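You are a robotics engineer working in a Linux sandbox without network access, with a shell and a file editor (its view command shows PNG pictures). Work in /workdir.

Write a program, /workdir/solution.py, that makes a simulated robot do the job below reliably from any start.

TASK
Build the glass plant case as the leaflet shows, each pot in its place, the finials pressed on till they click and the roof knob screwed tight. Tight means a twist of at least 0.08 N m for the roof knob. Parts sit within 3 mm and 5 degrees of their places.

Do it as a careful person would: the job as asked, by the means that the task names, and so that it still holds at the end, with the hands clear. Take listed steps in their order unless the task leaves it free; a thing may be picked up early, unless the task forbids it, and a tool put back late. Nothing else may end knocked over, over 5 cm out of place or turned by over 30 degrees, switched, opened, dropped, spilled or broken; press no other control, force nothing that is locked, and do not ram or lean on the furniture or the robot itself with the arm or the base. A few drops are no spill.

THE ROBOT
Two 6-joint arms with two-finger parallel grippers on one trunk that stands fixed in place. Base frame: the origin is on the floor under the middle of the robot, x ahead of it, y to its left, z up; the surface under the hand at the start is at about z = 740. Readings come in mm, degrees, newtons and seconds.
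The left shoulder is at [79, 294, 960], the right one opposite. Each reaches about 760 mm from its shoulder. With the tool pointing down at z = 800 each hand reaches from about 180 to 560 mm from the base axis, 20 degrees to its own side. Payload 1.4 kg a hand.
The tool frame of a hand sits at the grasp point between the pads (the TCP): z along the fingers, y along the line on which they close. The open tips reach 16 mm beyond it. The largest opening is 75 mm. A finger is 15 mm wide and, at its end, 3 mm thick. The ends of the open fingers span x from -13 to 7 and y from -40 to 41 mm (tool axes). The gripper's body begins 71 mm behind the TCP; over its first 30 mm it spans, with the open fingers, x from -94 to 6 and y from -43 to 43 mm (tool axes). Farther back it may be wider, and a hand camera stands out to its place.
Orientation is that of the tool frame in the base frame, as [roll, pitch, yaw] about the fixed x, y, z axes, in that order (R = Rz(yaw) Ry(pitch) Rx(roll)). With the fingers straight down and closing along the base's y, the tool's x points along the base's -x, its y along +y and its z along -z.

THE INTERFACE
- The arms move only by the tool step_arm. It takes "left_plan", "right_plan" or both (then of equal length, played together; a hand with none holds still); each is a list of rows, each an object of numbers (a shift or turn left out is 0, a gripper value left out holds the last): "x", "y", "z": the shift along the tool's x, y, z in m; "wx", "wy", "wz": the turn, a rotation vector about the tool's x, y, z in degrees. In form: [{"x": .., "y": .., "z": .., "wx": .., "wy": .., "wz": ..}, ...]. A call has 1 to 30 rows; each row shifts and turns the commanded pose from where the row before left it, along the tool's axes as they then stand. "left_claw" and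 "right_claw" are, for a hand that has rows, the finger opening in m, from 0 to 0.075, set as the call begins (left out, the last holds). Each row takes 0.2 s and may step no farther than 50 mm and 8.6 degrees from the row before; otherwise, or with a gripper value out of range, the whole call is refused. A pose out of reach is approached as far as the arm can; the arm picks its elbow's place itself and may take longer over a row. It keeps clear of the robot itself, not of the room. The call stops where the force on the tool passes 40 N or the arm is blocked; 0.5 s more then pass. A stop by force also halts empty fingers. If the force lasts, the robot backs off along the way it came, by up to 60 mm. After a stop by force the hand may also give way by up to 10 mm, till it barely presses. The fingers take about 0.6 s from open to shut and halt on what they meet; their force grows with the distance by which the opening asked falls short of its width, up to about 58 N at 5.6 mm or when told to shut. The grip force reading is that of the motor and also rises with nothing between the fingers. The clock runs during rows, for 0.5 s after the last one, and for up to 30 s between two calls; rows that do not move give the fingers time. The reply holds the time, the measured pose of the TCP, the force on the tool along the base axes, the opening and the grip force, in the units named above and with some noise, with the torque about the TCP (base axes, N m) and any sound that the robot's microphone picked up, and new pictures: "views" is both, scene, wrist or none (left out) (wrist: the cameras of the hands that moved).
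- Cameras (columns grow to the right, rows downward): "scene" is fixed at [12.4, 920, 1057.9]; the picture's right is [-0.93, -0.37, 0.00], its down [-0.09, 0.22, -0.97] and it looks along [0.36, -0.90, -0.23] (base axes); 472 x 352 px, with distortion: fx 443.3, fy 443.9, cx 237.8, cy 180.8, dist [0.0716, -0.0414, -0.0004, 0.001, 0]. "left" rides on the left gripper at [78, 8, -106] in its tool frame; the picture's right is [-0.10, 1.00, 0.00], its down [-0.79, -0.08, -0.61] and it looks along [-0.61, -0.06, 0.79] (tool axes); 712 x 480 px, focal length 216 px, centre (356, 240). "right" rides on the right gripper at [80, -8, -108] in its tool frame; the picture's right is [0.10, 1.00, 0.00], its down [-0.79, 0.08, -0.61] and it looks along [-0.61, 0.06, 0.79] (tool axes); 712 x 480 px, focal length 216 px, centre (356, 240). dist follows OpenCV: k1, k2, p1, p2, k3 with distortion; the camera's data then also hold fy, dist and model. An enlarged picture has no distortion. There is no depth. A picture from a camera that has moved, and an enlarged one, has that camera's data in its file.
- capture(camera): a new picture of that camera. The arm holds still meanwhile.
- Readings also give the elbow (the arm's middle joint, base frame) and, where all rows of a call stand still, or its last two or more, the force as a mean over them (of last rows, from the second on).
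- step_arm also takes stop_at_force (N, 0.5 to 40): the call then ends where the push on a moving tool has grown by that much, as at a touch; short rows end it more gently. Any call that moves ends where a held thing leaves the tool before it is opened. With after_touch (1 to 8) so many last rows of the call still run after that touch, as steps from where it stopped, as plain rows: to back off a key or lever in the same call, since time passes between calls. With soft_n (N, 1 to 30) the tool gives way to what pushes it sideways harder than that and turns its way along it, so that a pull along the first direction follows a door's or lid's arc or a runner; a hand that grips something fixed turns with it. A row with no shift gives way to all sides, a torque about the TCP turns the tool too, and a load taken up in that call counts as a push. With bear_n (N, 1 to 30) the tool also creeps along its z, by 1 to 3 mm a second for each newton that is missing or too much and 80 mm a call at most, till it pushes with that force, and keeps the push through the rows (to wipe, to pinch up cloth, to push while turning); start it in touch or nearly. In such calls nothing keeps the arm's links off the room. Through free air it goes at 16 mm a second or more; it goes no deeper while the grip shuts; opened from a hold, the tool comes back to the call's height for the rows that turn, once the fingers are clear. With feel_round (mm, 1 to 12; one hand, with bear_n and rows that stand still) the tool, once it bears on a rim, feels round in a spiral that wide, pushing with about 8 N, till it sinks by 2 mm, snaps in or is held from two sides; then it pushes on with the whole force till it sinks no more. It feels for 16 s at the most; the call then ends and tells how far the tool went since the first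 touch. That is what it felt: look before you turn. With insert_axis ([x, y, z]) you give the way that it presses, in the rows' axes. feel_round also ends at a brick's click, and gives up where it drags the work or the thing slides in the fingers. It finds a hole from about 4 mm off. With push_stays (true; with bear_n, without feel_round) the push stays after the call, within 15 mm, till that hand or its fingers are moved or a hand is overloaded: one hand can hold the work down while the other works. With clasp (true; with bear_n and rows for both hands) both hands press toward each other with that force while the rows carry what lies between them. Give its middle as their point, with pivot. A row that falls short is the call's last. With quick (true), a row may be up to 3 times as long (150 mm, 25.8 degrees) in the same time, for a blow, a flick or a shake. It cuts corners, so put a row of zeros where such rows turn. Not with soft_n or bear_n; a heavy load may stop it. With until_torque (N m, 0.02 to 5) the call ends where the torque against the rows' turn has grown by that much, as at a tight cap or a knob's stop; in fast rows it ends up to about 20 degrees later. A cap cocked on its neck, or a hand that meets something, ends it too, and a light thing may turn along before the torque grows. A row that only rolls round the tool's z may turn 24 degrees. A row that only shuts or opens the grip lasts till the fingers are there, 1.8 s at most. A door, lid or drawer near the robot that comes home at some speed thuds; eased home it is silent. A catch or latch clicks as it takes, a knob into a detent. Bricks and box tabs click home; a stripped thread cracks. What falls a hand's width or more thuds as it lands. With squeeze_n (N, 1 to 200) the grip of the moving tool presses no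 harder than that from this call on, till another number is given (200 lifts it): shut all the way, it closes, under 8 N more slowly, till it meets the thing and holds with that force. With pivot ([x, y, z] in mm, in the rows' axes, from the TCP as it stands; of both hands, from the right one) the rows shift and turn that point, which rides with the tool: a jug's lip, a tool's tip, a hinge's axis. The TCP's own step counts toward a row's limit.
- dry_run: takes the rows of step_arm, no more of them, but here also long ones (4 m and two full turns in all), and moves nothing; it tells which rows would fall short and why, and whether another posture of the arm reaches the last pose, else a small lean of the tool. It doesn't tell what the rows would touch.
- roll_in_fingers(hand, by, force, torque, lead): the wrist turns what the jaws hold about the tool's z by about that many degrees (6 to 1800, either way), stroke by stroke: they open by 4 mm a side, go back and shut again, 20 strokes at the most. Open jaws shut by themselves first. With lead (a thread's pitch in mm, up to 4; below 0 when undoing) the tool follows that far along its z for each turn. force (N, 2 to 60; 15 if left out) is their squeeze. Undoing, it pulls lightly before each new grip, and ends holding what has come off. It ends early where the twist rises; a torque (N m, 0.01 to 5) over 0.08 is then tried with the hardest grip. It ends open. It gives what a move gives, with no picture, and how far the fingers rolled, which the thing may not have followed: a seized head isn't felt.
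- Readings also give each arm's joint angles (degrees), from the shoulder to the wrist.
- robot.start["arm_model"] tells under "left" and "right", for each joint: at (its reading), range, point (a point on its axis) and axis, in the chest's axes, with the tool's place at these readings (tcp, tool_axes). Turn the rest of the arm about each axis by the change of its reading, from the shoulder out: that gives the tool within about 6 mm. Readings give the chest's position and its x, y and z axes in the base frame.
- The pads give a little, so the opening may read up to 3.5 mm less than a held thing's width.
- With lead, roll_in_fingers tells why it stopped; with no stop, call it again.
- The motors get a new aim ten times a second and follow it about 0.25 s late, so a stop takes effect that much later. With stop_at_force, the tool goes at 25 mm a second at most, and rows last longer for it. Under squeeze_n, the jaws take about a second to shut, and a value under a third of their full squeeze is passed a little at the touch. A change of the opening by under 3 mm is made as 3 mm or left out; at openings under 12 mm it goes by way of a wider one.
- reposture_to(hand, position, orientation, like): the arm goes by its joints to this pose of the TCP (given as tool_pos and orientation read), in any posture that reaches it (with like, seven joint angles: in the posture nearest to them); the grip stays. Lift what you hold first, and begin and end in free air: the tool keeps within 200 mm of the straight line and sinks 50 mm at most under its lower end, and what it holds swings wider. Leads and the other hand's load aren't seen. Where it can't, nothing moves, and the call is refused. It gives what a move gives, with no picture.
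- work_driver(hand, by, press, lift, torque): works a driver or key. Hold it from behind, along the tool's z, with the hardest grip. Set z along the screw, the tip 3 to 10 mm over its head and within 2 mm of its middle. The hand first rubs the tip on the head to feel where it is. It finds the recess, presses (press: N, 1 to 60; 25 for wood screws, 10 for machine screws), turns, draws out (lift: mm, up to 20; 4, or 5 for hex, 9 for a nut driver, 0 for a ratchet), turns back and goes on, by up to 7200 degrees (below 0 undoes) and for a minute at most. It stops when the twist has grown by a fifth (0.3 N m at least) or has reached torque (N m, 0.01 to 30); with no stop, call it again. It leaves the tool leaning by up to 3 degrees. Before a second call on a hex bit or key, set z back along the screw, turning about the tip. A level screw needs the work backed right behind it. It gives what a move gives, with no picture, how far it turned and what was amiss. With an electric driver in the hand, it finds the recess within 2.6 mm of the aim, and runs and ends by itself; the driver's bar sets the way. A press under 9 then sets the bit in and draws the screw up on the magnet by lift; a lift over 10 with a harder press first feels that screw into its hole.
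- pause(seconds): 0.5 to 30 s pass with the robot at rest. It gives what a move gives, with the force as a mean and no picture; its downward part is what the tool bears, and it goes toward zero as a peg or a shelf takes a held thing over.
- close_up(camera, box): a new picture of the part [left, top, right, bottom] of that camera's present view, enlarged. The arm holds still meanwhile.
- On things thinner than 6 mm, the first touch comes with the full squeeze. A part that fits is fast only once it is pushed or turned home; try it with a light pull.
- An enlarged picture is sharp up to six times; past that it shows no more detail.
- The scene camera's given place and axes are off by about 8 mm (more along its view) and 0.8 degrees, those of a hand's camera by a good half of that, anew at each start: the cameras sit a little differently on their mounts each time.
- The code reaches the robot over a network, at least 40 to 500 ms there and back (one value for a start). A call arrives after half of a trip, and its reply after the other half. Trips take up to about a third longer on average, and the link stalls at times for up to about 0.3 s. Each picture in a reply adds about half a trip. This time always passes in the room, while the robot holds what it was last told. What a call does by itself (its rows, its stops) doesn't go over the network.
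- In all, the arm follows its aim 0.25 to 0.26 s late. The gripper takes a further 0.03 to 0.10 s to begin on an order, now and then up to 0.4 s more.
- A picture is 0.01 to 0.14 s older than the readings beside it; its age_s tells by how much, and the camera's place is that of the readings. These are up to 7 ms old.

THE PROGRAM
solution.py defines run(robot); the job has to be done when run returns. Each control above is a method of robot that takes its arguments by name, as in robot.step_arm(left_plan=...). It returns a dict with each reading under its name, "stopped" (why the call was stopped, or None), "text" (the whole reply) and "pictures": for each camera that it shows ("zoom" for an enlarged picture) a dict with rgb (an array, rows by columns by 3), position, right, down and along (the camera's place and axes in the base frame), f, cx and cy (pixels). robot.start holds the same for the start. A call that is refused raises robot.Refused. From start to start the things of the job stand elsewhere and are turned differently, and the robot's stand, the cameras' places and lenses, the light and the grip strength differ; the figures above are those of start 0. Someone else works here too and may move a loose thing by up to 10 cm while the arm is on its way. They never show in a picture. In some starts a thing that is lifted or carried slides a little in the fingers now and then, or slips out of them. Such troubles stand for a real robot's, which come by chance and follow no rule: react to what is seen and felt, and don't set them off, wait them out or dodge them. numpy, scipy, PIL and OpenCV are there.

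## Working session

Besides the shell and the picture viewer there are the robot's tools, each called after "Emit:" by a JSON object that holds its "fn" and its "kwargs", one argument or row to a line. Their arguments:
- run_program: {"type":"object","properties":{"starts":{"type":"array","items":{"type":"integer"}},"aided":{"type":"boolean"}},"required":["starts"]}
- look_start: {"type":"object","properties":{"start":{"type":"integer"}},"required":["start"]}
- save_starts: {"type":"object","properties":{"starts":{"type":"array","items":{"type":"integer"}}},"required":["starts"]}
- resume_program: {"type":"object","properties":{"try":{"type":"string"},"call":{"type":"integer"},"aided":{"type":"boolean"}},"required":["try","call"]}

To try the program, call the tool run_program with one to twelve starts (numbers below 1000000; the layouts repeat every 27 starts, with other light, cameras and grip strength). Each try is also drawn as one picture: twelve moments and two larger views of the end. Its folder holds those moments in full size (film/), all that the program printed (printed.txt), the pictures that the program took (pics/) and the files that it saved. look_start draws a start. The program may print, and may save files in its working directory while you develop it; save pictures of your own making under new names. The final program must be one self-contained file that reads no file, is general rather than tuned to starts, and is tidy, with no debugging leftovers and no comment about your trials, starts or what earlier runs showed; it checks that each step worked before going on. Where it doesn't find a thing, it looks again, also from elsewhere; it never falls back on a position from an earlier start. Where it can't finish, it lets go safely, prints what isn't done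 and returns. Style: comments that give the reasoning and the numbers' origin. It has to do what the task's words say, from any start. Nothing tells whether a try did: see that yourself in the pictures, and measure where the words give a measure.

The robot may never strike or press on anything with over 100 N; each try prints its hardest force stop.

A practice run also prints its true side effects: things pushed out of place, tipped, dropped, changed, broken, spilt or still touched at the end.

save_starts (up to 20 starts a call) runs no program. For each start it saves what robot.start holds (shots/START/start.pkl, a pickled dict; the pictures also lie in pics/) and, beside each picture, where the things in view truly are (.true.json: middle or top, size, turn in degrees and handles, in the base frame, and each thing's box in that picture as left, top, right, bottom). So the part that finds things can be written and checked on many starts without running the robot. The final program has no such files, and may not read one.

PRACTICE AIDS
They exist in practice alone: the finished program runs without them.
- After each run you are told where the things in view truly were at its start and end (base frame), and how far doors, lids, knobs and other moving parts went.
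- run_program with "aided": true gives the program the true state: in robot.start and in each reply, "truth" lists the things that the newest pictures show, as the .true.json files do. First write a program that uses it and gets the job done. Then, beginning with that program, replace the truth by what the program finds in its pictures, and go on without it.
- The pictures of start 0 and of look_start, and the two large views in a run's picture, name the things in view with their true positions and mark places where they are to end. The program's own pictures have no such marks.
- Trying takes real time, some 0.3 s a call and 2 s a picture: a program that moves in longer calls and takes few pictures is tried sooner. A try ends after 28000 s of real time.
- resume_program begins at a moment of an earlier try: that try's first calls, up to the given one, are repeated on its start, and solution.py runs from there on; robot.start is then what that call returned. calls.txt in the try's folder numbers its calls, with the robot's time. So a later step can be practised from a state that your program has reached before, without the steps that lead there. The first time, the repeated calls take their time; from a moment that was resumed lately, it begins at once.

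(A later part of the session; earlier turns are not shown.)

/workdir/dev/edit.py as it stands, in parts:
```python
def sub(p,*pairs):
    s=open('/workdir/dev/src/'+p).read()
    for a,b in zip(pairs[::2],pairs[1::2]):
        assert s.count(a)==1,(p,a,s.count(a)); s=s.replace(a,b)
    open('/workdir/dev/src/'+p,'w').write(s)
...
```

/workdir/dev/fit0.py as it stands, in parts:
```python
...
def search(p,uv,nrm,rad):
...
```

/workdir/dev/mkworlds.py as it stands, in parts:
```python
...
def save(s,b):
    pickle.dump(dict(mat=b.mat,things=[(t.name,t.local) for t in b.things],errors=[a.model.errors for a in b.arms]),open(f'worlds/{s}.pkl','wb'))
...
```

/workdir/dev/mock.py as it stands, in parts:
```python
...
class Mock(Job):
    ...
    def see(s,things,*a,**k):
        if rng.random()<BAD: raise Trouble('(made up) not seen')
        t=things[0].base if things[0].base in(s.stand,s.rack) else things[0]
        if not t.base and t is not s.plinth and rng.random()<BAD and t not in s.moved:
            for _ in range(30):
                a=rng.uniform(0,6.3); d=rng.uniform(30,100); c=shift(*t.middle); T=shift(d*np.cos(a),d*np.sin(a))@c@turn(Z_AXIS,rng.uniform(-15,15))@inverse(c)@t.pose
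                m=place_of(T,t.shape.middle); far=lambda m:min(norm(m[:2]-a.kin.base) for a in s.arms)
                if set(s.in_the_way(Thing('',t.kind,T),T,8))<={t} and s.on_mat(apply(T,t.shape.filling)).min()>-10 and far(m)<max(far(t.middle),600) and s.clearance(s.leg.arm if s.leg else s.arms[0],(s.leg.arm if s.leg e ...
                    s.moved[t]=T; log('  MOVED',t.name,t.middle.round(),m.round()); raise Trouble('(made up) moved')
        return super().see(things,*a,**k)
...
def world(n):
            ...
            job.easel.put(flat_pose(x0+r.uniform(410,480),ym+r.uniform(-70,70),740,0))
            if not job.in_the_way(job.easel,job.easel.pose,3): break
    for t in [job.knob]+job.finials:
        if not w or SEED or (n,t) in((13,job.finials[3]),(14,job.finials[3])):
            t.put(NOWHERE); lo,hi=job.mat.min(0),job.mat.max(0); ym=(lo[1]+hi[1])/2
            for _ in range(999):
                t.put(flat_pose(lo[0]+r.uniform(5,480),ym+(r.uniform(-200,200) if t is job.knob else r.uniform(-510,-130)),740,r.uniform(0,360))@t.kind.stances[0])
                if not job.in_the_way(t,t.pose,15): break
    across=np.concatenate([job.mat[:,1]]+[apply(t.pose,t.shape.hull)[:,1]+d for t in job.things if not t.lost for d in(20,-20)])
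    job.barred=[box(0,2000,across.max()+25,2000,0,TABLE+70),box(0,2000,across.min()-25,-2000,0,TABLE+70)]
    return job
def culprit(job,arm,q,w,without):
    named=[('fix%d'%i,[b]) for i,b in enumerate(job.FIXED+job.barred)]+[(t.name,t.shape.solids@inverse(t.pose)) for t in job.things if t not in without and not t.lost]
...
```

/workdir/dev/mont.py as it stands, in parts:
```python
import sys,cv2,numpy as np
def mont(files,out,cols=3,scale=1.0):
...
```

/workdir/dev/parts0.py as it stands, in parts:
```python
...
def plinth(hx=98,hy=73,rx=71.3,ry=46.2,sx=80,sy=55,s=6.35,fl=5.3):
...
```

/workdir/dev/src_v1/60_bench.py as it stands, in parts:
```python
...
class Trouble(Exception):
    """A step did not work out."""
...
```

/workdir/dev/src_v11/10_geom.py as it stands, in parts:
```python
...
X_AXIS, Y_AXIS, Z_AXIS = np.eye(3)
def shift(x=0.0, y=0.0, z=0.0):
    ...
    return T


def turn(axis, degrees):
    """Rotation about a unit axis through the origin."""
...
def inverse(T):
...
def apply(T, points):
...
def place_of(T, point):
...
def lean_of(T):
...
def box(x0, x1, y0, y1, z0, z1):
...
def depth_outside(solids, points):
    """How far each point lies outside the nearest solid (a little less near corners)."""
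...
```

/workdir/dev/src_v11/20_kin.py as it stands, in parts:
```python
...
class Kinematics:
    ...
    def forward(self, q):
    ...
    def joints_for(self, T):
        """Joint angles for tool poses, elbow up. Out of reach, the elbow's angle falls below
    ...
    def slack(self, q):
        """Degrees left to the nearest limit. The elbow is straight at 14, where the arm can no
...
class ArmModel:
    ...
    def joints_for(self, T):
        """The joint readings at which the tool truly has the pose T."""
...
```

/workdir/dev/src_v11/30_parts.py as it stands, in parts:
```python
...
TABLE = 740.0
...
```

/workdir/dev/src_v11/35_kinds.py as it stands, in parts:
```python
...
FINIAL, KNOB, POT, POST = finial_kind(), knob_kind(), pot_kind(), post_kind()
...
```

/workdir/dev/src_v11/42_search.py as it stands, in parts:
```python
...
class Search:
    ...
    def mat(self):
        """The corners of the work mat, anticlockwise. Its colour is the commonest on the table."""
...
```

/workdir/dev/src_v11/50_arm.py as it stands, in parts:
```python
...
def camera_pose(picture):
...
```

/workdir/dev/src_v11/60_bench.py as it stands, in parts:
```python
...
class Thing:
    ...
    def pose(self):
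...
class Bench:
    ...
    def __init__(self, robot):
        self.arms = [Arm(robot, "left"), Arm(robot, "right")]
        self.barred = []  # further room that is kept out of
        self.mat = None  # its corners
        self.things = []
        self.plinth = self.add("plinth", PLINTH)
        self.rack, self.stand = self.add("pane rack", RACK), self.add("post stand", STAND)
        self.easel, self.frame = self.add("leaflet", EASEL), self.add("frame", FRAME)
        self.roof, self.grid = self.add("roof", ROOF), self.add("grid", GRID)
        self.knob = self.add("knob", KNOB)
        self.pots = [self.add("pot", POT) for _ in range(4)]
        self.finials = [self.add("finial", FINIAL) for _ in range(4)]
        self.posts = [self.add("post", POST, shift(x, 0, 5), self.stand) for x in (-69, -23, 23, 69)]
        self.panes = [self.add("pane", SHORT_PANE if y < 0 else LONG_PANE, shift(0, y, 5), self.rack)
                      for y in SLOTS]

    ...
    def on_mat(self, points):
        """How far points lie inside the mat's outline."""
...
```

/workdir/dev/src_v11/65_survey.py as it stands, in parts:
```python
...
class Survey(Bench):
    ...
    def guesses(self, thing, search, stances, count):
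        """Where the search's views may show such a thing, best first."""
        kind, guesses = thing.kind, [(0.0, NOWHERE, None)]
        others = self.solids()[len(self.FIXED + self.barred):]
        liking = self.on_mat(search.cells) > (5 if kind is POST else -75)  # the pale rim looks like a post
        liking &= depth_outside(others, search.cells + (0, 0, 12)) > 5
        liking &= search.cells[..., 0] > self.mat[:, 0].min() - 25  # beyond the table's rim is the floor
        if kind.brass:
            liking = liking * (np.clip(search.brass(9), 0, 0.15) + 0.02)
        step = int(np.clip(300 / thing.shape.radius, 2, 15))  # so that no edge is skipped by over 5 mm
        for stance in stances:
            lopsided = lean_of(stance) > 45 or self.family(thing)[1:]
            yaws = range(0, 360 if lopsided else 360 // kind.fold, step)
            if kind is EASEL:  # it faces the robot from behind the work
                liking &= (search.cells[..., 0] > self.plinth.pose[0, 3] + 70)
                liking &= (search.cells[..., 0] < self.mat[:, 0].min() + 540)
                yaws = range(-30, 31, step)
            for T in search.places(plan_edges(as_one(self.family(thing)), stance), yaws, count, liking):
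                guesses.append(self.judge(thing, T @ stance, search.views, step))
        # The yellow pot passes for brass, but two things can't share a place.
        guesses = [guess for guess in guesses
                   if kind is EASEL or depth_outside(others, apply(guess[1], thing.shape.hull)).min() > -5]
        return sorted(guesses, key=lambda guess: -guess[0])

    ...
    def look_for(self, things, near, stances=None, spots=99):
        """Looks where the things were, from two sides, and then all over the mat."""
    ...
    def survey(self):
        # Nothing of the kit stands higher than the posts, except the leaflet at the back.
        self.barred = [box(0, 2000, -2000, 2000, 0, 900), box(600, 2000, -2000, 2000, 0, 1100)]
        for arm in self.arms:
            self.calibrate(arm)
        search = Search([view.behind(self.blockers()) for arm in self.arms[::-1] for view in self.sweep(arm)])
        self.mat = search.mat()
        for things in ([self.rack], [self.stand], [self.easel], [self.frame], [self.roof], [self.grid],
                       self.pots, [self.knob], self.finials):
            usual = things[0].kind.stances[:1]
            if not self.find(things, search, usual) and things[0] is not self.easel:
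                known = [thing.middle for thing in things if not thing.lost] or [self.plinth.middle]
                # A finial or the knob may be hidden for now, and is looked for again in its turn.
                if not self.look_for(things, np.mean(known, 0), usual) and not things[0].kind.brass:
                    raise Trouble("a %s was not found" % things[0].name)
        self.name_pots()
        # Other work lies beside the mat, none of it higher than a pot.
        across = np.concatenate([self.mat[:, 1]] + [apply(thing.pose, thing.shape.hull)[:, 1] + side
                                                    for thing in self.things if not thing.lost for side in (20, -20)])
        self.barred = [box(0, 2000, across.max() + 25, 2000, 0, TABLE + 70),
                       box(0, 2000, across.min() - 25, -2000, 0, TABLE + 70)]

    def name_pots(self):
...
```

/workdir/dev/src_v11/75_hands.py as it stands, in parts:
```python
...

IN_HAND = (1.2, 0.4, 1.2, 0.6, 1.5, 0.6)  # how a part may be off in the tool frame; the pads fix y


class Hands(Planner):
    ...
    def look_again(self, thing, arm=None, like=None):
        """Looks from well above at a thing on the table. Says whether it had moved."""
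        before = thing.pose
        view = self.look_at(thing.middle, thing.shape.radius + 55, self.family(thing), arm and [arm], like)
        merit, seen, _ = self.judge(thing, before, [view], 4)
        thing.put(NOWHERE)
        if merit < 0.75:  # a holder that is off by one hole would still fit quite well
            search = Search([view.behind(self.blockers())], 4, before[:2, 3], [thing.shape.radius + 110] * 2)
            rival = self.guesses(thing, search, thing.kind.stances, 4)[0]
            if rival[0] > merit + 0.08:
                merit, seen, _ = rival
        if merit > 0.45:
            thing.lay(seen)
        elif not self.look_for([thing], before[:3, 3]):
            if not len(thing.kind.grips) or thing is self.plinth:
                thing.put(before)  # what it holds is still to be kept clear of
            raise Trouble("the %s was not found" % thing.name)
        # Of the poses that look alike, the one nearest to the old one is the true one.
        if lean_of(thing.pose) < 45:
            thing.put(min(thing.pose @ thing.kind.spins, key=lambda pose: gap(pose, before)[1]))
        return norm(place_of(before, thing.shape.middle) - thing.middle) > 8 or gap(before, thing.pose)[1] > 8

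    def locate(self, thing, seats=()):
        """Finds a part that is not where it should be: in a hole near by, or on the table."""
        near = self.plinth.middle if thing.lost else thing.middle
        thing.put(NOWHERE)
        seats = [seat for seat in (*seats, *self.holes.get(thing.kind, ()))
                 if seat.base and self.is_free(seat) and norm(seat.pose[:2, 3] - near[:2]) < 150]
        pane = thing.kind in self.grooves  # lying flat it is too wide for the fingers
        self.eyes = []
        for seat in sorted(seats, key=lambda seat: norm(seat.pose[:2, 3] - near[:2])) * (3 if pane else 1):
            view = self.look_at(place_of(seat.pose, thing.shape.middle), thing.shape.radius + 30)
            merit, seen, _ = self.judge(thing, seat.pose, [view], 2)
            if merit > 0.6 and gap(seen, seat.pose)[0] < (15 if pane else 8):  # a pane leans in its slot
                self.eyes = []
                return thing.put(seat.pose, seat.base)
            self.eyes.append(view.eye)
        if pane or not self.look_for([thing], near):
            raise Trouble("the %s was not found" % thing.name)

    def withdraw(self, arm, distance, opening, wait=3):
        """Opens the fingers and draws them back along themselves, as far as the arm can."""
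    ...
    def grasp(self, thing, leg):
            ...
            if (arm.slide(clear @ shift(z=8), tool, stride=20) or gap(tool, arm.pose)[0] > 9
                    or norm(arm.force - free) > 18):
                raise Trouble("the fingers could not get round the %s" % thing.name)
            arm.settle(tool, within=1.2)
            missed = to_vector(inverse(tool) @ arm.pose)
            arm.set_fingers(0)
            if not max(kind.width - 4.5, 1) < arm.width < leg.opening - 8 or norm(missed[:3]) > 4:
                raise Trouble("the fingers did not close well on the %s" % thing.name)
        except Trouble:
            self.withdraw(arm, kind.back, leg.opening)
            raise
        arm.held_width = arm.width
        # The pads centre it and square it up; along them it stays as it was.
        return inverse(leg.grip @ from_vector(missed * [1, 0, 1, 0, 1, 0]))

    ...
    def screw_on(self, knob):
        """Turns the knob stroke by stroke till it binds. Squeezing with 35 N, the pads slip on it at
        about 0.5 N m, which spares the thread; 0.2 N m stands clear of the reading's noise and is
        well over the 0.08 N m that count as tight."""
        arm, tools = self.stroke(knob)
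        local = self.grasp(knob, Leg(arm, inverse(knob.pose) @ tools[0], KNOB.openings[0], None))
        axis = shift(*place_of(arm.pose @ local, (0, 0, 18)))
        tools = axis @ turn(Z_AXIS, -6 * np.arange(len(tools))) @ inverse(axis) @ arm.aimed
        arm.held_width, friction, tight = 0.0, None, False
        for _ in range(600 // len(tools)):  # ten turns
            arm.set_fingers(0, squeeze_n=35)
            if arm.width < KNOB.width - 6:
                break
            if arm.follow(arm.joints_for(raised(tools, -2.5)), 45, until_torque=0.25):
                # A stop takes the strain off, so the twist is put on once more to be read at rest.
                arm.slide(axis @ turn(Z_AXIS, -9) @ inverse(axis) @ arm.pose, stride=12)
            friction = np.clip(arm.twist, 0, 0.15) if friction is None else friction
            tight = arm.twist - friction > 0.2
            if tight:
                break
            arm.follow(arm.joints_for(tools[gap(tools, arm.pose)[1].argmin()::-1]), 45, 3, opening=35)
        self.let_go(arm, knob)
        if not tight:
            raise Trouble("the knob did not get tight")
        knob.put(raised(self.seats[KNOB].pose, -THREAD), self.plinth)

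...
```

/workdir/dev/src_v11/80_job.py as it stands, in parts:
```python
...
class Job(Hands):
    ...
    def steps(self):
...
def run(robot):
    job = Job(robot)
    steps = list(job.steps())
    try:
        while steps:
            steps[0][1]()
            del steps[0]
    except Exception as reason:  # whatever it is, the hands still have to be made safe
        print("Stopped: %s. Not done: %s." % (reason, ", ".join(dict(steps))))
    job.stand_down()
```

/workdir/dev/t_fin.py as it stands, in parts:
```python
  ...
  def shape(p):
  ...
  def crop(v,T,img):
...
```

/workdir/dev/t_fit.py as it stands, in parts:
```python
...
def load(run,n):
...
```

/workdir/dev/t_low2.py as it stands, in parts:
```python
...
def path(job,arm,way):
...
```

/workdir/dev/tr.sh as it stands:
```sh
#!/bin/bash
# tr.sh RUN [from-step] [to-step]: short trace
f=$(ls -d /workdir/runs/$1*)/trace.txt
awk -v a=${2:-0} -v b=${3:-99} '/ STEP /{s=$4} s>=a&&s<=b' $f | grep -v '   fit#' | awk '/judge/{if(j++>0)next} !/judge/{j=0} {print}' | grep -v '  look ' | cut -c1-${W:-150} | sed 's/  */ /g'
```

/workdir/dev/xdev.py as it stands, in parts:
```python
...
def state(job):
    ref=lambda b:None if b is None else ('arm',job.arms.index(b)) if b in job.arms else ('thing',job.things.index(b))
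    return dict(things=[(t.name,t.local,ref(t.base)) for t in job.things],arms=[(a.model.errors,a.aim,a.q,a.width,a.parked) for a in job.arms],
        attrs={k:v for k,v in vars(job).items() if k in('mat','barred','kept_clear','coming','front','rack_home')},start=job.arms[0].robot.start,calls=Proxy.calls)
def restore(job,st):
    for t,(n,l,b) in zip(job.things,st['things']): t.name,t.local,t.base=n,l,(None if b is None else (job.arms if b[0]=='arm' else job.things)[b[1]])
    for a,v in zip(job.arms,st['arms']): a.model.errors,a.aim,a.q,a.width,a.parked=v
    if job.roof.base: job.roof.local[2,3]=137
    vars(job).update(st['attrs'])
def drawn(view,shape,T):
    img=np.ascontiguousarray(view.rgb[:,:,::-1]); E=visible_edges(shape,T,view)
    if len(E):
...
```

```bash
cd /workdir/dev && cat > /tmp/e.py <<'E'
from edit import *
sub('60_bench.py','''        self.mat = None  # its corners
''','''        self.mat = None  # its corners
        self.span = None  # the least and the greatest y at which a hand may come down
''')
sub('65_survey.py','''        liking = self.on_mat(search.cells) > (5 if kind is POST else -75)  # the pale rim looks like a post
        liking &= depth_outside(others, search.cells + (0, 0, 12)) > 5
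        liking &= search.cells[..., 0] > self.mat[:, 0].min() - 25  # beyond the table's rim is the floor
''','''        x, y = search.cells[..., 0], search.cells[..., 1]
        # Beyond the table's front rim is the floor; to the sides, a part may have been moved by 100 mm.
        liking = (x > self.mat[:, 0].min() - 25) & (y > self.span[0] - 50) & (y < self.span[1] + 50)
        liking &= depth_outside(others, search.cells + (0, 0, 12)) > 5
        if kind is POST:  # the pale rim round the mat looks like one
            liking &= self.on_mat(search.cells) > 5
''','''                liking &= (search.cells[..., 0] > self.plinth.pose[0, 3] + 70)
                liking &= (search.cells[..., 0] < self.mat[:, 0].min() + 540)
''','''                liking &= (x > self.plinth.pose[0, 3] + 70) & (x < self.mat[:, 0].min() + 540)
''','''        self.mat = search.mat()
''','''        self.mat = search.mat()
        self.span = self.mat[:, 1].min() - 25, self.mat[:, 1].max() + 25
''','''        # Other work lies beside the mat, none of it higher than a pot.
        across = np.concatenate([self.mat[:, 1]] + [apply(thing.pose, thing.shape.hull)[:, 1] + side
                                                    for thing in self.things if not thing.lost for side in (20, -20)])
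        self.barred = [box(0, 2000, across.max() + 25, 2000, 0, TABLE + 70),
                       box(0, 2000, across.min() - 25, -2000, 0, TABLE + 70)]
''','''        self.bar_sides()

    def bar_sides(self):
        """Other work lies beside the mat, none of it higher than a pot. The hands come down there
        only as far as it takes to get the fingers round the outermost part."""
        across = np.concatenate([apply(thing.pose, thing.shape.hull)[:, 1] for thing in self.things if not thing.lost])
        self.span = min(self.span[0], across.min() - 45), max(self.span[1], across.max() + 45)
        self.barred = [box(0, 2000, y, 2000 * side, 0, TABLE + 70) for y, side in zip(self.span, (-1, 1))]
''')
sub('75_hands.py','''            raise Trouble("the %s was not found" % thing.name)
        # Of the poses that look alike''','''            raise Trouble("the %s was not found" % thing.name)
        self.bar_sides()
        # Of the poses that look alike''','''        if pane or not self.look_for([thing], near):
            raise Trouble("the %s was not found" % thing.name)
''','''        if pane or not self.look_for([thing], near):
            raise Trouble("the %s was not found" % thing.name)
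        self.bar_sides()
''')
E
PYTHONPATH=. python3 /tmp/e.py
python3 - <<'E'
import re
s=open('mock.py').read()
a=s.index("    across=np.concatenate([job.mat[:,1]]"); b=s.index("    return job\n")
s=s[:a]+"    job.span=job.mat[:,1].min()-25,job.mat[:,1].max()+25; job.bar_sides()\n"+s[b:]
s=s.replace("('mat','barred',","('mat','span','barred',").replace("s.on_mat(apply(T,t.shape.filling)).min()>-10 and","apply(T,t.shape.filling)[:,0].min()>s.mat[:,0].min()-15 and")
open('mock.py','w').write(s)
s=open('xdev.py').read().replace("('mat','barred',","('mat','span','barred',").replace("    vars(job).update(st['attrs'])\n","    vars(job).update(st['attrs'])\n    if job.span is None and job.mat is not None: job.span=job.mat[:,1].min()-25,job.mat[:,1].max()+25\n")
open('xdev.py','w').write(s)
E
grep -n "attrs" lib.py; python3 - <<'E'
from PIL import Image
import glob
ims=[]
for s in (137,138,143,144,148,149,150):
    im=Image.open(f'/workdir/runs/066_start{s}/film.png').crop((50,600,590,1000)); ims.append(im)
W=Image.new('RGB',(540*3,400*3))
for i,im in enumerate(ims): W.paste(im,(540*(i%3),400*(i//3)))
W.save('/tmp/m.png')
print(Image.open('/workdir/runs/066_start137/film/11_1267s.png').size)
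E
```

```text
14:    vars(job).update(st['attrs']); job.st=st; return job
(640, 400)
```

View /tmp/m.png

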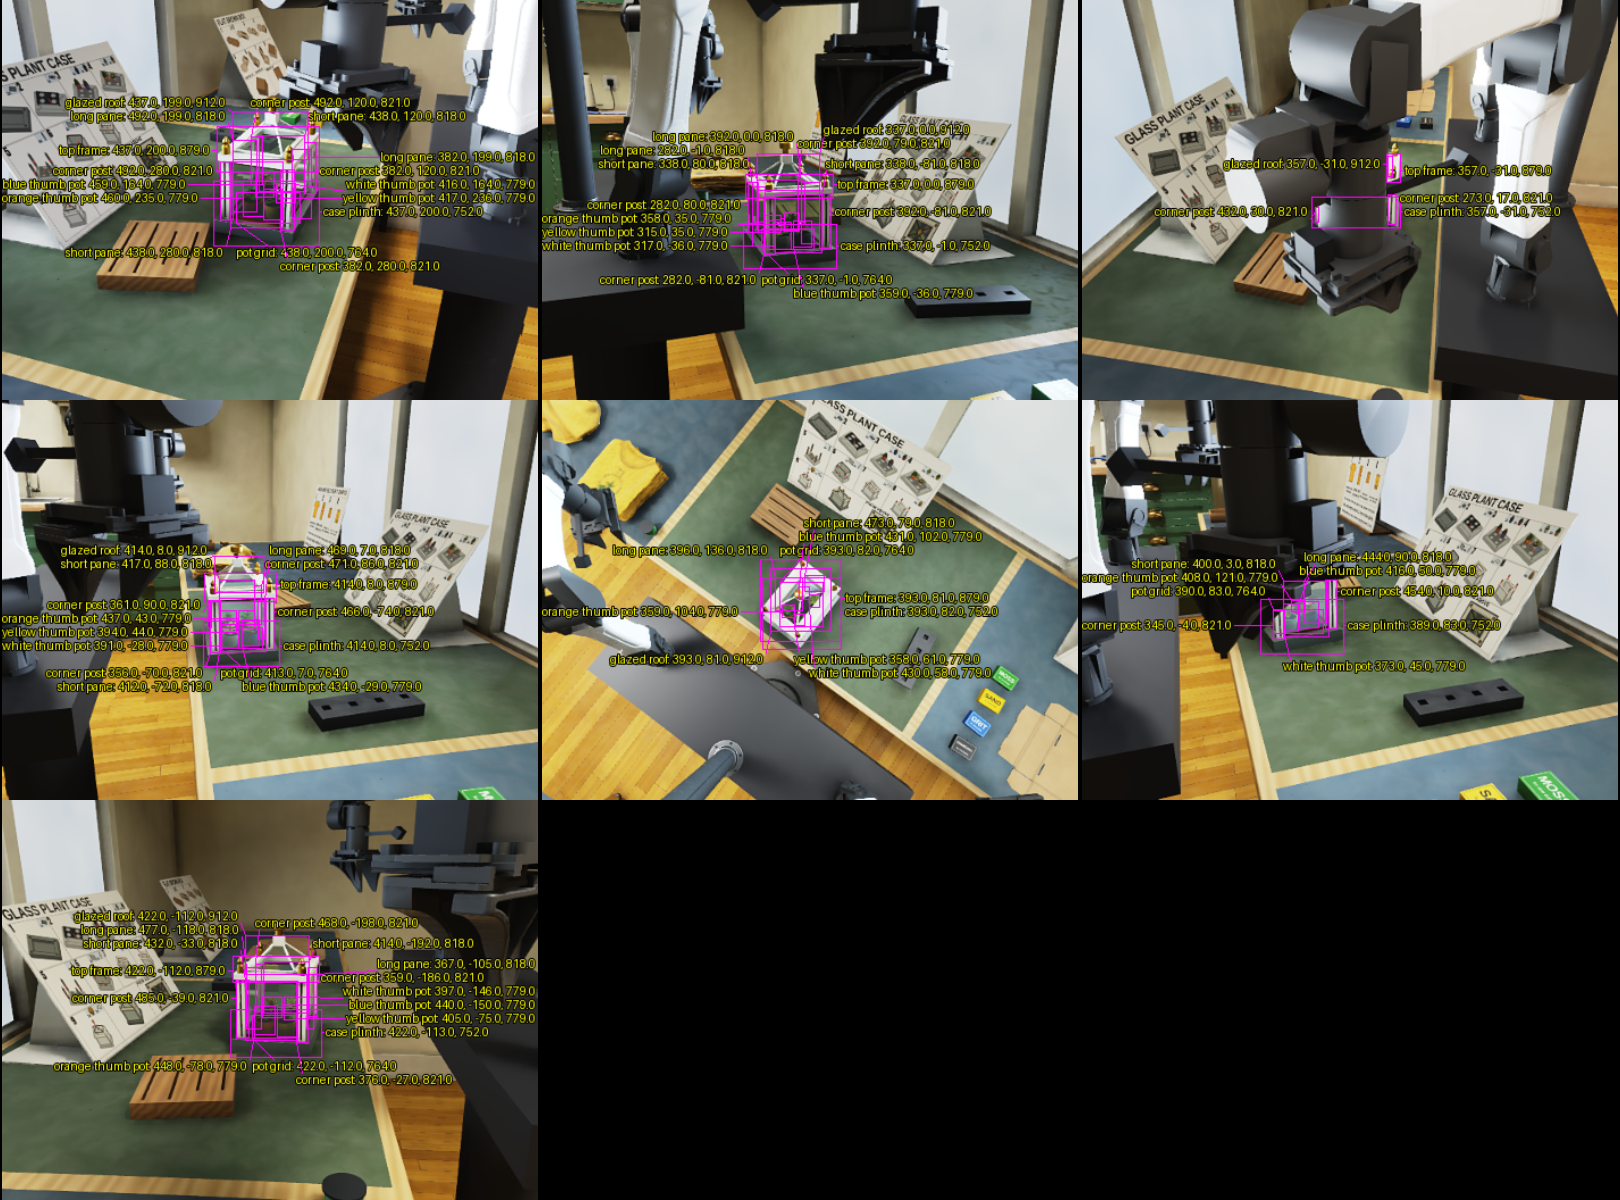

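```bash
cd /workdir/dev && cat > /tmp/e.py <<'E'
from edit import *
sub('80_job.py','''            except Trouble:
                failed += [self.leg] * (3 if thing.lost else 1)  # two searches at most
                legs, upset = 0, True
                if len(failed) > 5:
                    raise
''','''            except Trouble as trouble:
                failed += [self.leg] * (3 if thing.lost else 1)  # two searches at most
                legs, upset = 0, True
                if len(failed) > 5:
                    raise
                print("The %s needs another try: %s." % (thing.name, trouble))
''','''            del steps[0]
''','''            del steps[0]
        print("The case is built.")
''')
sub('75_hands.py','''        arm.held_width, friction, tight = 0.0, None, False
''','''        arm.held_width, friction, twist = 0.0, None, 0.0
''','''            tight = arm.twist - friction > 0.2
            if tight:
                break
''','''            twist = arm.twist - friction
            if twist > TIGHT:
                break
''','''        if not tight:
            raise Trouble("the knob did not get tight")
''','''        if twist <= TIGHT:
            raise Trouble("the knob did not get tight")
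        print("The knob holds a twist of %.2f N m." % twist)
''','''        """Turns the knob stroke by stroke till it binds. Squeezing with 35 N, the pads slip on it at
        about 0.5 N m, which spares the thread; 0.2 N m stands clear of the reading's noise and is
        well over the 0.08 N m that count as tight."""
''','''        """Turns the knob stroke by stroke till it binds. Squeezing with 35 N, the pads slip on it at
        about 0.5 N m, which spares the thread."""
''','''; the pads fix y
''','''; the pads fix y
TIGHT = 0.2  # N m: well over the 0.08 that count as tight, so as to stand clear of the reading's noise
''')
E
PYTHONPATH=. python3 /tmp/e.py
cat > lastpics.sh <<'E'
#!/bin/bash
# lastpics.sh RUN : each try's last close-up
cd /workdir/dev; python3 mont.py /tmp/m.png ${2:-4} ${3:-0.55} $(for d in ../runs/$1_*; do ls $d/pics/*.png | sort -V | tail -1; done)
E
chmod +x lastpics.sh; ./lastpics.sh 066
```

```text
(no output)
```

View /tmp/m.png

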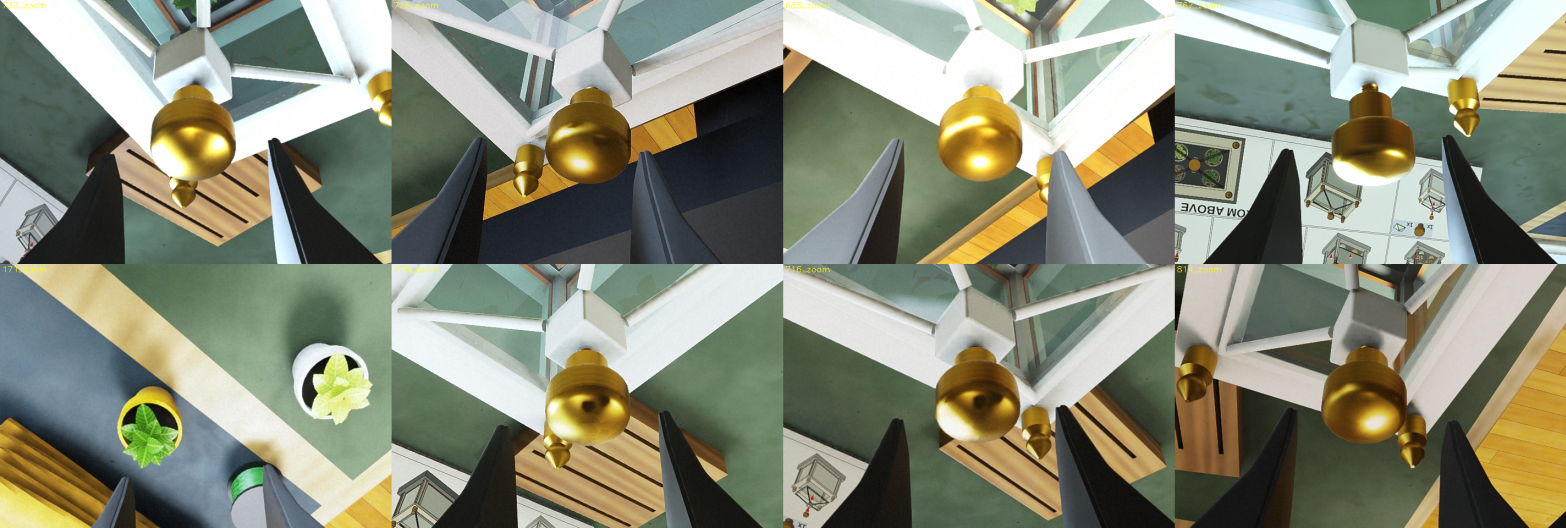

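```bash
cd /workdir && for d in runs/066_* runs/064_*; do python3 - $d <<'E'
import sys
L=[l.split() for l in open(sys.argv[1]+'/calls.txt')]
k=max(i for i,l in enumerate(L) if 'close_up' in l)
t=[float(l[1]) for l in L[k:]]
print(sys.argv[1][-12:],len(L)-k-1,'calls',round(t[-1]-t[0]),'s', [round(b-a,1) for a,b in zip(t,t[1:])][8:14])
E
done; W=150 dev/tr.sh 064_start120 23 24 | tail -12
```

```text
066_start137 51 calls 183 s [1.5, 4.9, 5.6, 1.3, 4.8, 5.7]
066_start138 83 calls 306 s [1.6, 5.1, 6.0, 1.5, 5.1, 5.9]
066_start143 48 calls 171 s [5.6, 1.3, 4.9, 5.6, 1.5, 4.8]
066_start144 52 calls 171 s [4.3, 5.2, 1.2, 4.4, 5.2, 1.2]
066_start146 1 calls 8 s []
066_start148 47 calls 187 s [1.5, 5.3, 5.9, 1.6, 5.2, 6.0]
066_start149 47 calls 173 s [1.4, 4.9, 6.0, 1.4, 4.8, 6.1]
066_start150 47 calls 176 s [1.4, 4.9, 5.6, 1.5, 5.0, 5.8]
064_start108 47 calls 167 s [5.7, 1.4, 4.9, 5.4, 1.4, 4.9]
064_start109 47 calls 181 s [5.9, 1.6, 5.1, 6.3, 1.5, 5.1]
064_start112 46 calls 163 s [1.2, 4.8, 5.6, 1.3, 4.8, 5.6]
064_start113 46 calls 179 s [1.6, 5.2, 5.7, 1.8, 5.1, 5.9]
064_start114 50 calls 176 s [5.3, 1.5, 4.5, 5.4, 1.5, 4.6]
064_start115 46 calls 164 s [1.2, 4.8, 5.7, 1.4, 4.8, 5.6]
064_start118 46 calls 173 s [1.2, 5.0, 5.8, 1.7, 5.1, 5.9]
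064_start120 55 calls 183 s [1.3, 4.1, 5.4, 1.3, 4.2, 4.7]
[703 1671s] STEP 23 the knob
[703 1674s] leg knob left from [ 414. -182. 766.] lean 40 to [425. 72. 971.] lean 40 plinth
[706 1682s] judge knob 0.95 [ 423.13 -192.68 740.46] [0.33 0.33 0.33]
[722 1711s] lowered h -0.2 lag 3.6 F [-3.2 1.4 4.5]
[724 1715s] first turn from [ 42.01 29.48 72.05 67.48 130.26 68.4 ]
[725 1734s] first turn done, joints [ 20.73 36.98 60.65 84.77 50.26 -99.05] F [ 6.8 -2.7 8.2] Tz 0.04
[727 1739s] ! step_arm None ['left hand out of reach, approached as far as the arm can: row 5 (row 5: joint 4 at its end (1 is at the shoulder); sho
[781 2052s] ! step_arm stopped in row 14 (left hand): the torque grew by the amount asked; the commanded pose is now the measured one ['stopped in r
[784 2065s] STEP 24 end
```

```bash
cd /workdir && python3 - <<'E'
L=[l.split() for l in open('runs/066_start138/calls.txt')]
k=max(i for i,l in enumerate(L) if 'close_up' in l)
t=[float(l[1]) for l in L]
print([(L[i][0],L[i][2][0],round(t[i]-t[i-1],1)) for i in range(k-32,k+1)])
print([round(t[i]-t[i-1],1) for i in range(k+1,len(L))])
E
ls runs/066_start138/film; cd dev; python3 mont.py /tmp/m.png 3 0.75 $(ls ../runs/066_start138/pics/*.png | sort -V | tail -6) $(ls ../runs/066_start138/film/* | tail -3)
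```

```text
[('641', 's', 1.5), ('642', 's', 1.5), ('643', 's', 1.5), ('644', 's', 1.6), ('645', 's', 1.3), ('646', 's', 2.5), ('647', 's', 0.4), ('648', 's', 8.9), ('649', 's', 0.4), ('650', 's', 4.1), ('651', 's', 0.4), ('652', 's', 2.0), ('653', 's', 1.4), ('654', 's', 1.9), ('655', 's', 5.0), ('656', 's', 0.4), ('657', 's', 0.7), ('658', 's', 1.8), ('659', 's', 1.4), ('660', 's', 1.3), ('661', 's', 1.3), ('662', 's', 1.5), ('663', 's', 1.4), ('664', 's', 1.5), ('665', 's', 1.5), ('666', 's', 0.4), ('667', 's', 0.7), ('668', 's', 7.5), ('669', 's', 1.5), ('670', 's', 1.3), ('671', 's', 2.2), ('672', 's', 6.4), ('673', 's', 0.4)]
[1.6, 1.6, 1.5, 1.7, 1.6, 1.5, 1.3, 1.3, 1.6, 5.1, 6.0, 1.5, 5.1, 5.9, 1.5, 5.1, 5.9, 1.5, 5.2, 1.8, 1.7, 7.7, 2.7, 1.8, 1.7, 7.3, 2.7, 2.0, 1.5, 7.8, 2.7, 5.9, 1.5, 5.1, 6.0, 1.5, 5.1, 1.7, 1.7, 7.8, 2.7, 1.7, 1.5, 7.3, 2.8, 5.9, 1.5, 6.3, 6.1, 1.5, 6.3, 5.7, 1.5, 6.3, 6.0, 1.5, 6.3, 6.1, 1.6, 6.3, 5.7, 1.8, 5.5, 5.9, 1.5, 6.0, 5.9, 1.5, 5.5, 6.2, 1.5, 6.3, 6.1, 1.5, 4.3, 2.3, 4.7, 1.6, 1.4, 2.3, 1.5, 2.5, 5.7]
00_0s.png
01_45s.png
02_103s.png
03_179s.png
04_249s.png
05_387s.png
06_534s.png
07_823s.png
08_961s.png
09_1123s.png
10_1381s.png
11_1547s.png
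```

View /tmp/m.png

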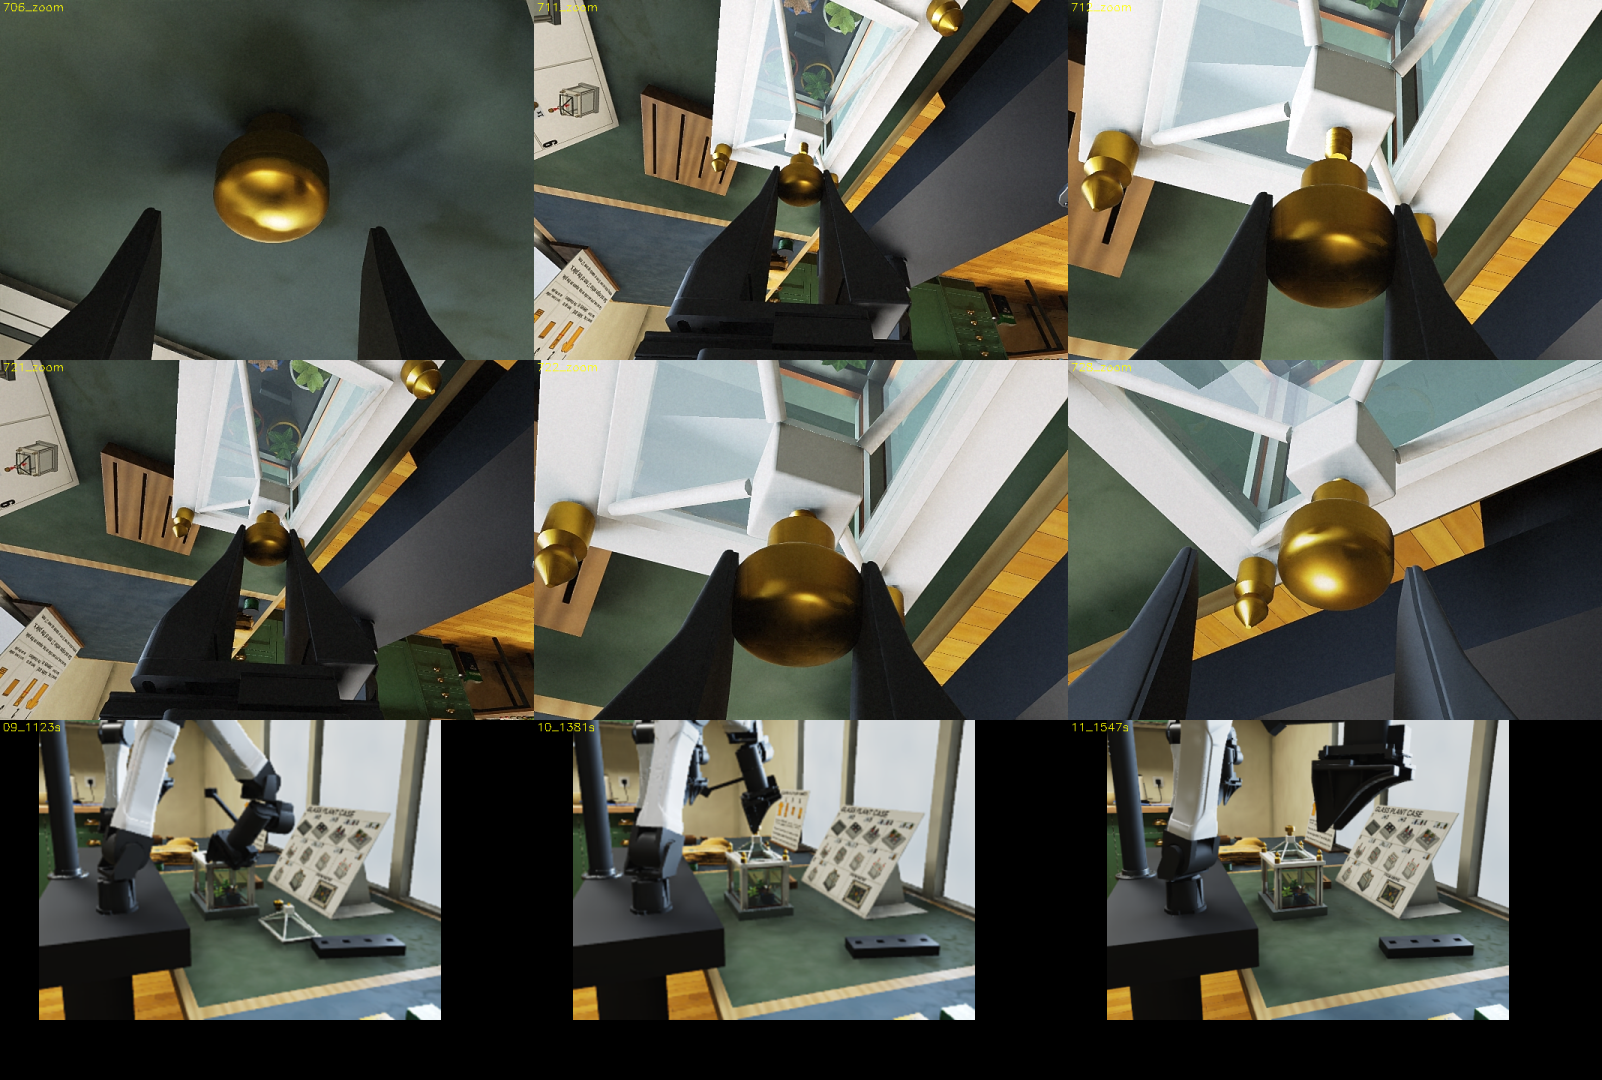

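```bash
cd /workdir && grep -h "out of reach" runs/06[0-4]_*/trace.txt runs/05[6-9]_*/trace.txt | cut -c1-420 | awk 'NR%4==1' | head -12; echo; for f in runs/06[0-4]_*/trace.txt runs/05[3-9]_*/trace.txt; do awk -v f=$f '/STEP/{s=$4} /out of reach/{c[s]++} END{for(k in c) printf "%s:%s x%d  ", substr(f,6,12),k,c[k]}' $f; done; echo
```

```text
[665 1423s]   ! step_arm None ['right hand out of reach, approached as far as the arm can: row 5 (row 5: joint 4 at its end (1 is at the shoulder); short by 10.0 mm and 1.0 degrees)']
[700 1595s]   ! step_arm None ['left hand out of reach, approached as far as the arm can: row 5 (row 5: joint 4 at its end (1 is at the shoulder); short by 10.0 mm and 1.0 degrees)']
[710 2144s]   ! step_arm None ['left hand out of reach, approached as far as the arm can: row 5 (row 5: joint 4 at its end (1 is at the shoulder); short by 13.0 mm and 0.0 degrees)']

064_start108:23 x1  064_start112:23 x1  064_start113:23 x1  064_start114:23 x1  064_start115:23 x1  064_start118:23 x1  064_start120:23 x1  053_start40/:15 x1  053_start40/:23 x1  053_start50/:23 x1  053_start51/:23 x1  053_start56/:12 x2  053_start72/:23 x1  056_start56/:12 x1  059_start83/:23 x1  059_start84/:23 x2  059_start89/:23 x1  
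```

```bash
cd /workdir && for s in 108 113 115; do W=175 dev/tr.sh 064_start$s 23 24 | tail -7; done; W=175 dev/tr.sh 059_start84 23 24 | tail -8; cat dev/tr.sh; python3 - <<'E'
import pickle
st=pickle.load(open('/workdir/shots/3/start.pkl','rb')); print(st['arm_model']['left']['range'])
E
```

```text
[641 1378s] judge knob 0.72 [573.66 -70.21 736.95] [0.33 0.33 0.33]
[660 1405s] lowered h -0.5 lag 4.7 F [-0.6 -2.9 6.6]
[662 1407s] first turn from [ 45.11 29.01 70.83 64.37 62.81 -55.77]
[663 1419s] first turn done, joints [ 57.1 39.75 52.98 84.9 118.85 82.38] F [ 0.1 -3.7 4.8] Tz 0.03
[665 1423s] ! step_arm None ['right hand out of reach, approached as far as the arm can: row 5 (row 5: joint 4 at its end (1 is at the shoulder); short by 10.0 mm and 1.0 de
[712 1712s] ! step_arm stopped in row 13 (left hand): the torque grew by the amount asked; the commanded pose is now the measured one ['stopped in row 13 (left hand): the to
[715 1721s] STEP 24 end
[676 1738s] judge knob 0.91 [359.63 526.41 739.6 ] [0.33 0.33 0.33]
[696 1764s] lowered h -0.8 lag 6.4 F [ 1.1 -1.3 13.7]
[698 1769s] first turn from [ 28.83 13.49 90.47 68.55 104.3 55.35]
[700 1792s] first turn done, joints [ 27.52 17.35 85.52 83.22 75.83 -113.54] F [ 3.3 -0.8 12.1] Tz 0.06
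[702 1799s] ! step_arm None ['left hand out of reach, approached as far as the arm can: row 6 (row 6: joint 4 at its end (1 is at the shoulder); short by 9.0 mm and 0.0 degr
[747 2100s] ! step_arm stopped in row 8 (left hand): the torque grew by the amount asked; the commanded pose is now the measured one ['stopped in row 8 (left hand): the torq
[750 2109s] STEP 24 end
[681 1538s] judge knob 0.94 [316.24 590.36 739.18] [0.33 0.33 0.33]
[695 1569s] lowered h -0.9 lag 3.5 F [-0.2 -0.9 8.6]
[697 1572s] first turn from [ 44.77 18.62 84.96 62.33 117.86 65.11]
[698 1590s] first turn done, joints [ 31.09 31.19 66.59 84.81 60.6 -95.99] F [-2.9 1. 1.9] Tz 0.01
[700 1595s] ! step_arm None ['left hand out of reach, approached as far as the arm can: row 5 (row 5: joint 4 at its end (1 is at the shoulder); short by 10.0 mm and 1.0 deg
[745 1885s] ! step_arm stopped in row 11 (left hand): the torque grew by the amount asked; the commanded pose is now the measured one ['stopped in row 11 (left hand): the to
[748 1899s] STEP 24 end
[627 2077s] first turn done, joints [ 50.62 29.56 67.06 83.29 104.87 111.33] F [-1.3 -1.8 5.1] Tz 0.09
[629 2081s] ! step_arm None ['right hand out of reach, approached as far as the arm can: row 5 (row 5: joint 4 at its end (1 is at the shoulder); short by 8.0 mm and 0.0 deg
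[634 2088s] ! step_arm None ['right hand out of reach, approached as far as the arm can: row 2 (row 2: joint 4 at its end (1 is at the shoulder); short by 3.0 mm and 1.0 deg
[638 2092s] TROUBLE the fingers could not get round the knob
[641 2100s] judge plinth 0.85 [328.88 -9.97 739.48] [0.33 0.33 0.33]
[643 2103s] judge knob 0.89 [328.79 -8.58 943.39] [0.33 0.33 0.33]
[693 2329s] ! step_arm stopped in row 9 (right hand): the torque grew by the amount asked; the commanded pose is now the measured one ['stopped in row 9 (right hand): the to
[696 2338s] STEP 24 end
#!/bin/bash
# tr.sh RUN [from-step] [to-step]: short trace
f=$(ls -d /workdir/runs/$1*)/trace.txt
awk -v a=${2:-0} -v b=${3:-99} '/ STEP /{s=$4} s>=a&&s<=b' $f | grep -v '   fit#' | awk '/judge/{if(j++>0)next} !/judge/{j=0} {print}' | grep -v '  look ' | cut -c1-${W:-150} | sed 's/  */ /g'
[[-148.0, 173.0], [-88.0, 118.0], [0.0, 0.0], [2.0, 175.0], [-88.0, 88.0], [2.0, 178.0], [-118.0, 118.0]]
```

```bash
cd /workdir/dev && ls ../runs/066_start138/pics/*.json | sort -V | tail -1 | xargs cat | tr -d ' \n' | cut -c1-600; echo; ls ../shots | tr '\n' ' '; cat ../runs/066_start138/calls.txt | head -3; cat lib.py | head -30
```

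```text
{"position":[428.5,-50.2,1088.7],"right":[-0.5149,-0.8427,-0.1574],"down":[-0.5976,0.2212,0.7707],"along":[-0.6146,0.4909,-0.6175],"f":973.0,"cx":354.6,"cy":365.6,"age_s":0.032}

0 1 10 11 12 13 14 15 16 17 18 19 2 20 21 22 23 24 25 26 27 28 3 4 5 54 6 7 8 9 1 1.4 s step_arm
2 1.8 s close_up
3 3.4 s step_arm
import os,glob
os.environ.setdefault('OMP_NUM_THREADS','1'); os.environ.setdefault('OPENBLAS_NUM_THREADS','1')
import pickle,sys,time
sys.path.insert(0,'/workdir/dev')
for f in sorted(glob.glob('/workdir/dev/src/[0-8]*.py')): exec(compile(open(f).read(),f,'exec'))
from mont import mont
np.set_printoptions(precision=2,suppress=True,linewidth=200)
def load_ck(run,step,cls=None,robot=None):
    st=pickle.load(open(f'/tmp/fail{step}.pkl' if run=='mock' else glob.glob(f'/workdir/runs/{run}*')[0]+(f'/ck{step:02d}.pkl' if step<40 else f'/tr{step:04d}.pkl'),'rb'))
    class R: start=st['start']
    job=(cls or Job)(robot(st['start']) if robot else R)
    for t,(n,l,b) in zip(job.things,st['things']): t.name,t.local,t.base=n,l,(None if b is None else (job.arms if b[0]=='arm' else job.things)[b[1]])
    for a,v in zip(job.arms,st['arms']): a.model.errors,a.aim,a.q,a.width,a.parked=v
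    vars(job).update(st['attrs']); job.st=st; return job
def plan_picture(job,name='/tmp/plan.png',extra=()):
    img=np.full((700,1300,3),255,np.uint8); px=lambda p:np.int32(np.c_[650-p[:,1],830-p[:,0]])
    cv2.polylines(img,[px(job.mat)],True,(0,160,0))
    for t,T,c in [(t,t.pose,(0,0,0)) for t in job.things if not t.lost]+list(extra):
        p=px(apply(T,t.shape.hull)); cv2.polylines(img,[cv2.convexHull(p)],True,c); cv2.putText(img,t.name[:6],tuple(p.mean(0).astype(int)-(20,0)),0,.4,(200,0,0))
    cv2.imwrite(name,img)
import json
def view_of(run,call,job,hand,width=50):
    d=glob.glob(f'/workdir/runs/{run}*')[0]; calls=[int(l.split()[0]) for l in open(d+'/calls.txt') if 'close_up' in l]
    files=sorted(glob.glob(d+'/pics/*_zoom.png'),key=lambda f:int(os.path.basename(f).split('_')[0])); d=files[calls.index(call)-len(calls)][:-4]
    p=json.load(open(d+'.json')); p['rgb']=np.ascontiguousarray(cv2.imread(d+'.png')[:,:,::-1])
    arm=job.arms[hand=='right']; arm.q=arm.kin.joints_for(camera_pose(p)@inverse(arm.model.given_mount))
    return View(p,arm.pose@arm.model.mount(),hand_solids(width)@inverse(arm.pose))
def drawn(view,shape,T,reach=2):
    img=np.ascontiguousarray(view.rgb[:,:,::-1]); E=visible_edges(shape,T,view)
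    if len(E):
```

Emit:
{"fn": "save_starts", "kwargs": {
  "starts": [138]
}}

```text
shots/138: start.pkl, pics/000_scene.true.json, pics/000_right.true.json, pics/000_left.true.json
```

```bash
cd /workdir/dev && cat > t_stroke.py <<'E'
from lib import *
class R: start=pickle.load(open('/workdir/shots/138/start.pkl','rb'))
job=Job(R)
p=json.load(open(sorted(glob.glob('/workdir/runs/066_start138/pics/*.json'),key=lambda f:int(os.path.basename(f).split('_')[0]))[-1]))
for arm in job.arms:
    T=camera_pose(p)@inverse(arm.model.given_mount)@shift(z=32); print(arm.hand,T[:3,3],180-lean_of(T))
    ax=shift(*place_of(T,(0,0,2)))
    q=arm.kin.joints_for(ax@turn(Z_AXIS,-6*np.arange(0,27,2))@inverse(ax)@T); print(np.c_[q,arm.kin.slack(q)].round(0)[[0,3,6,9,10,11,12,13]])
    t=arm.kin.forward(np.linspace(q[0],q[-2],9)); print('chord',norm(t[:,:3,3]-T[:3,3],axis=1).round())
E
./py t_stroke.py
```

```text
left [343.34  23.15 972.82] 16.20231457423975
[[  49.   35.   60.  100.   94. -155.  -37.]
 [  48.   28.   71.   91.  103.  169.  -51.]
 [  46.   21.   80.   78.  106.  130.  -12.]
 [  43.   17.   86.   66.  102.   90.   22.]
 [  42.   17.   86.   64.  100.   77.   24.]
 [  41.   17.   86.   62.   97.   64.   26.]
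 [  41.   18.   85.   61.   93.   52.   27.]
 [  40.   19.   84.   61.   90.   40.   27.]]
chord [ 0. 23. 40. 51. 54. 51. 40. 23.  1.]
right [341.9   22.18 972.69] 16.20357124911655
[[ 49.  28.  70.  75.  75. -94.  13.]
 [ 51.  27.  72.  66.  82. -56.  22.]
 [ 52.  29.  69.  66.  92. -21.  22.]
 [ 52.  35.  60.  74. 101.  15.  14.]
 [ 52.  37.  56.  78. 103.  26.  10.]
 [ 51.  40.  51.  82. 105.  38.   6.]
 [ 51.  43.  47.  88. 106.  50.   0.]
 [ 50.  45.  42.  93. 106.  62.  -5.]]
chord [ 0. 12. 22. 27. 29. 27. 21. 12.  1.]
```

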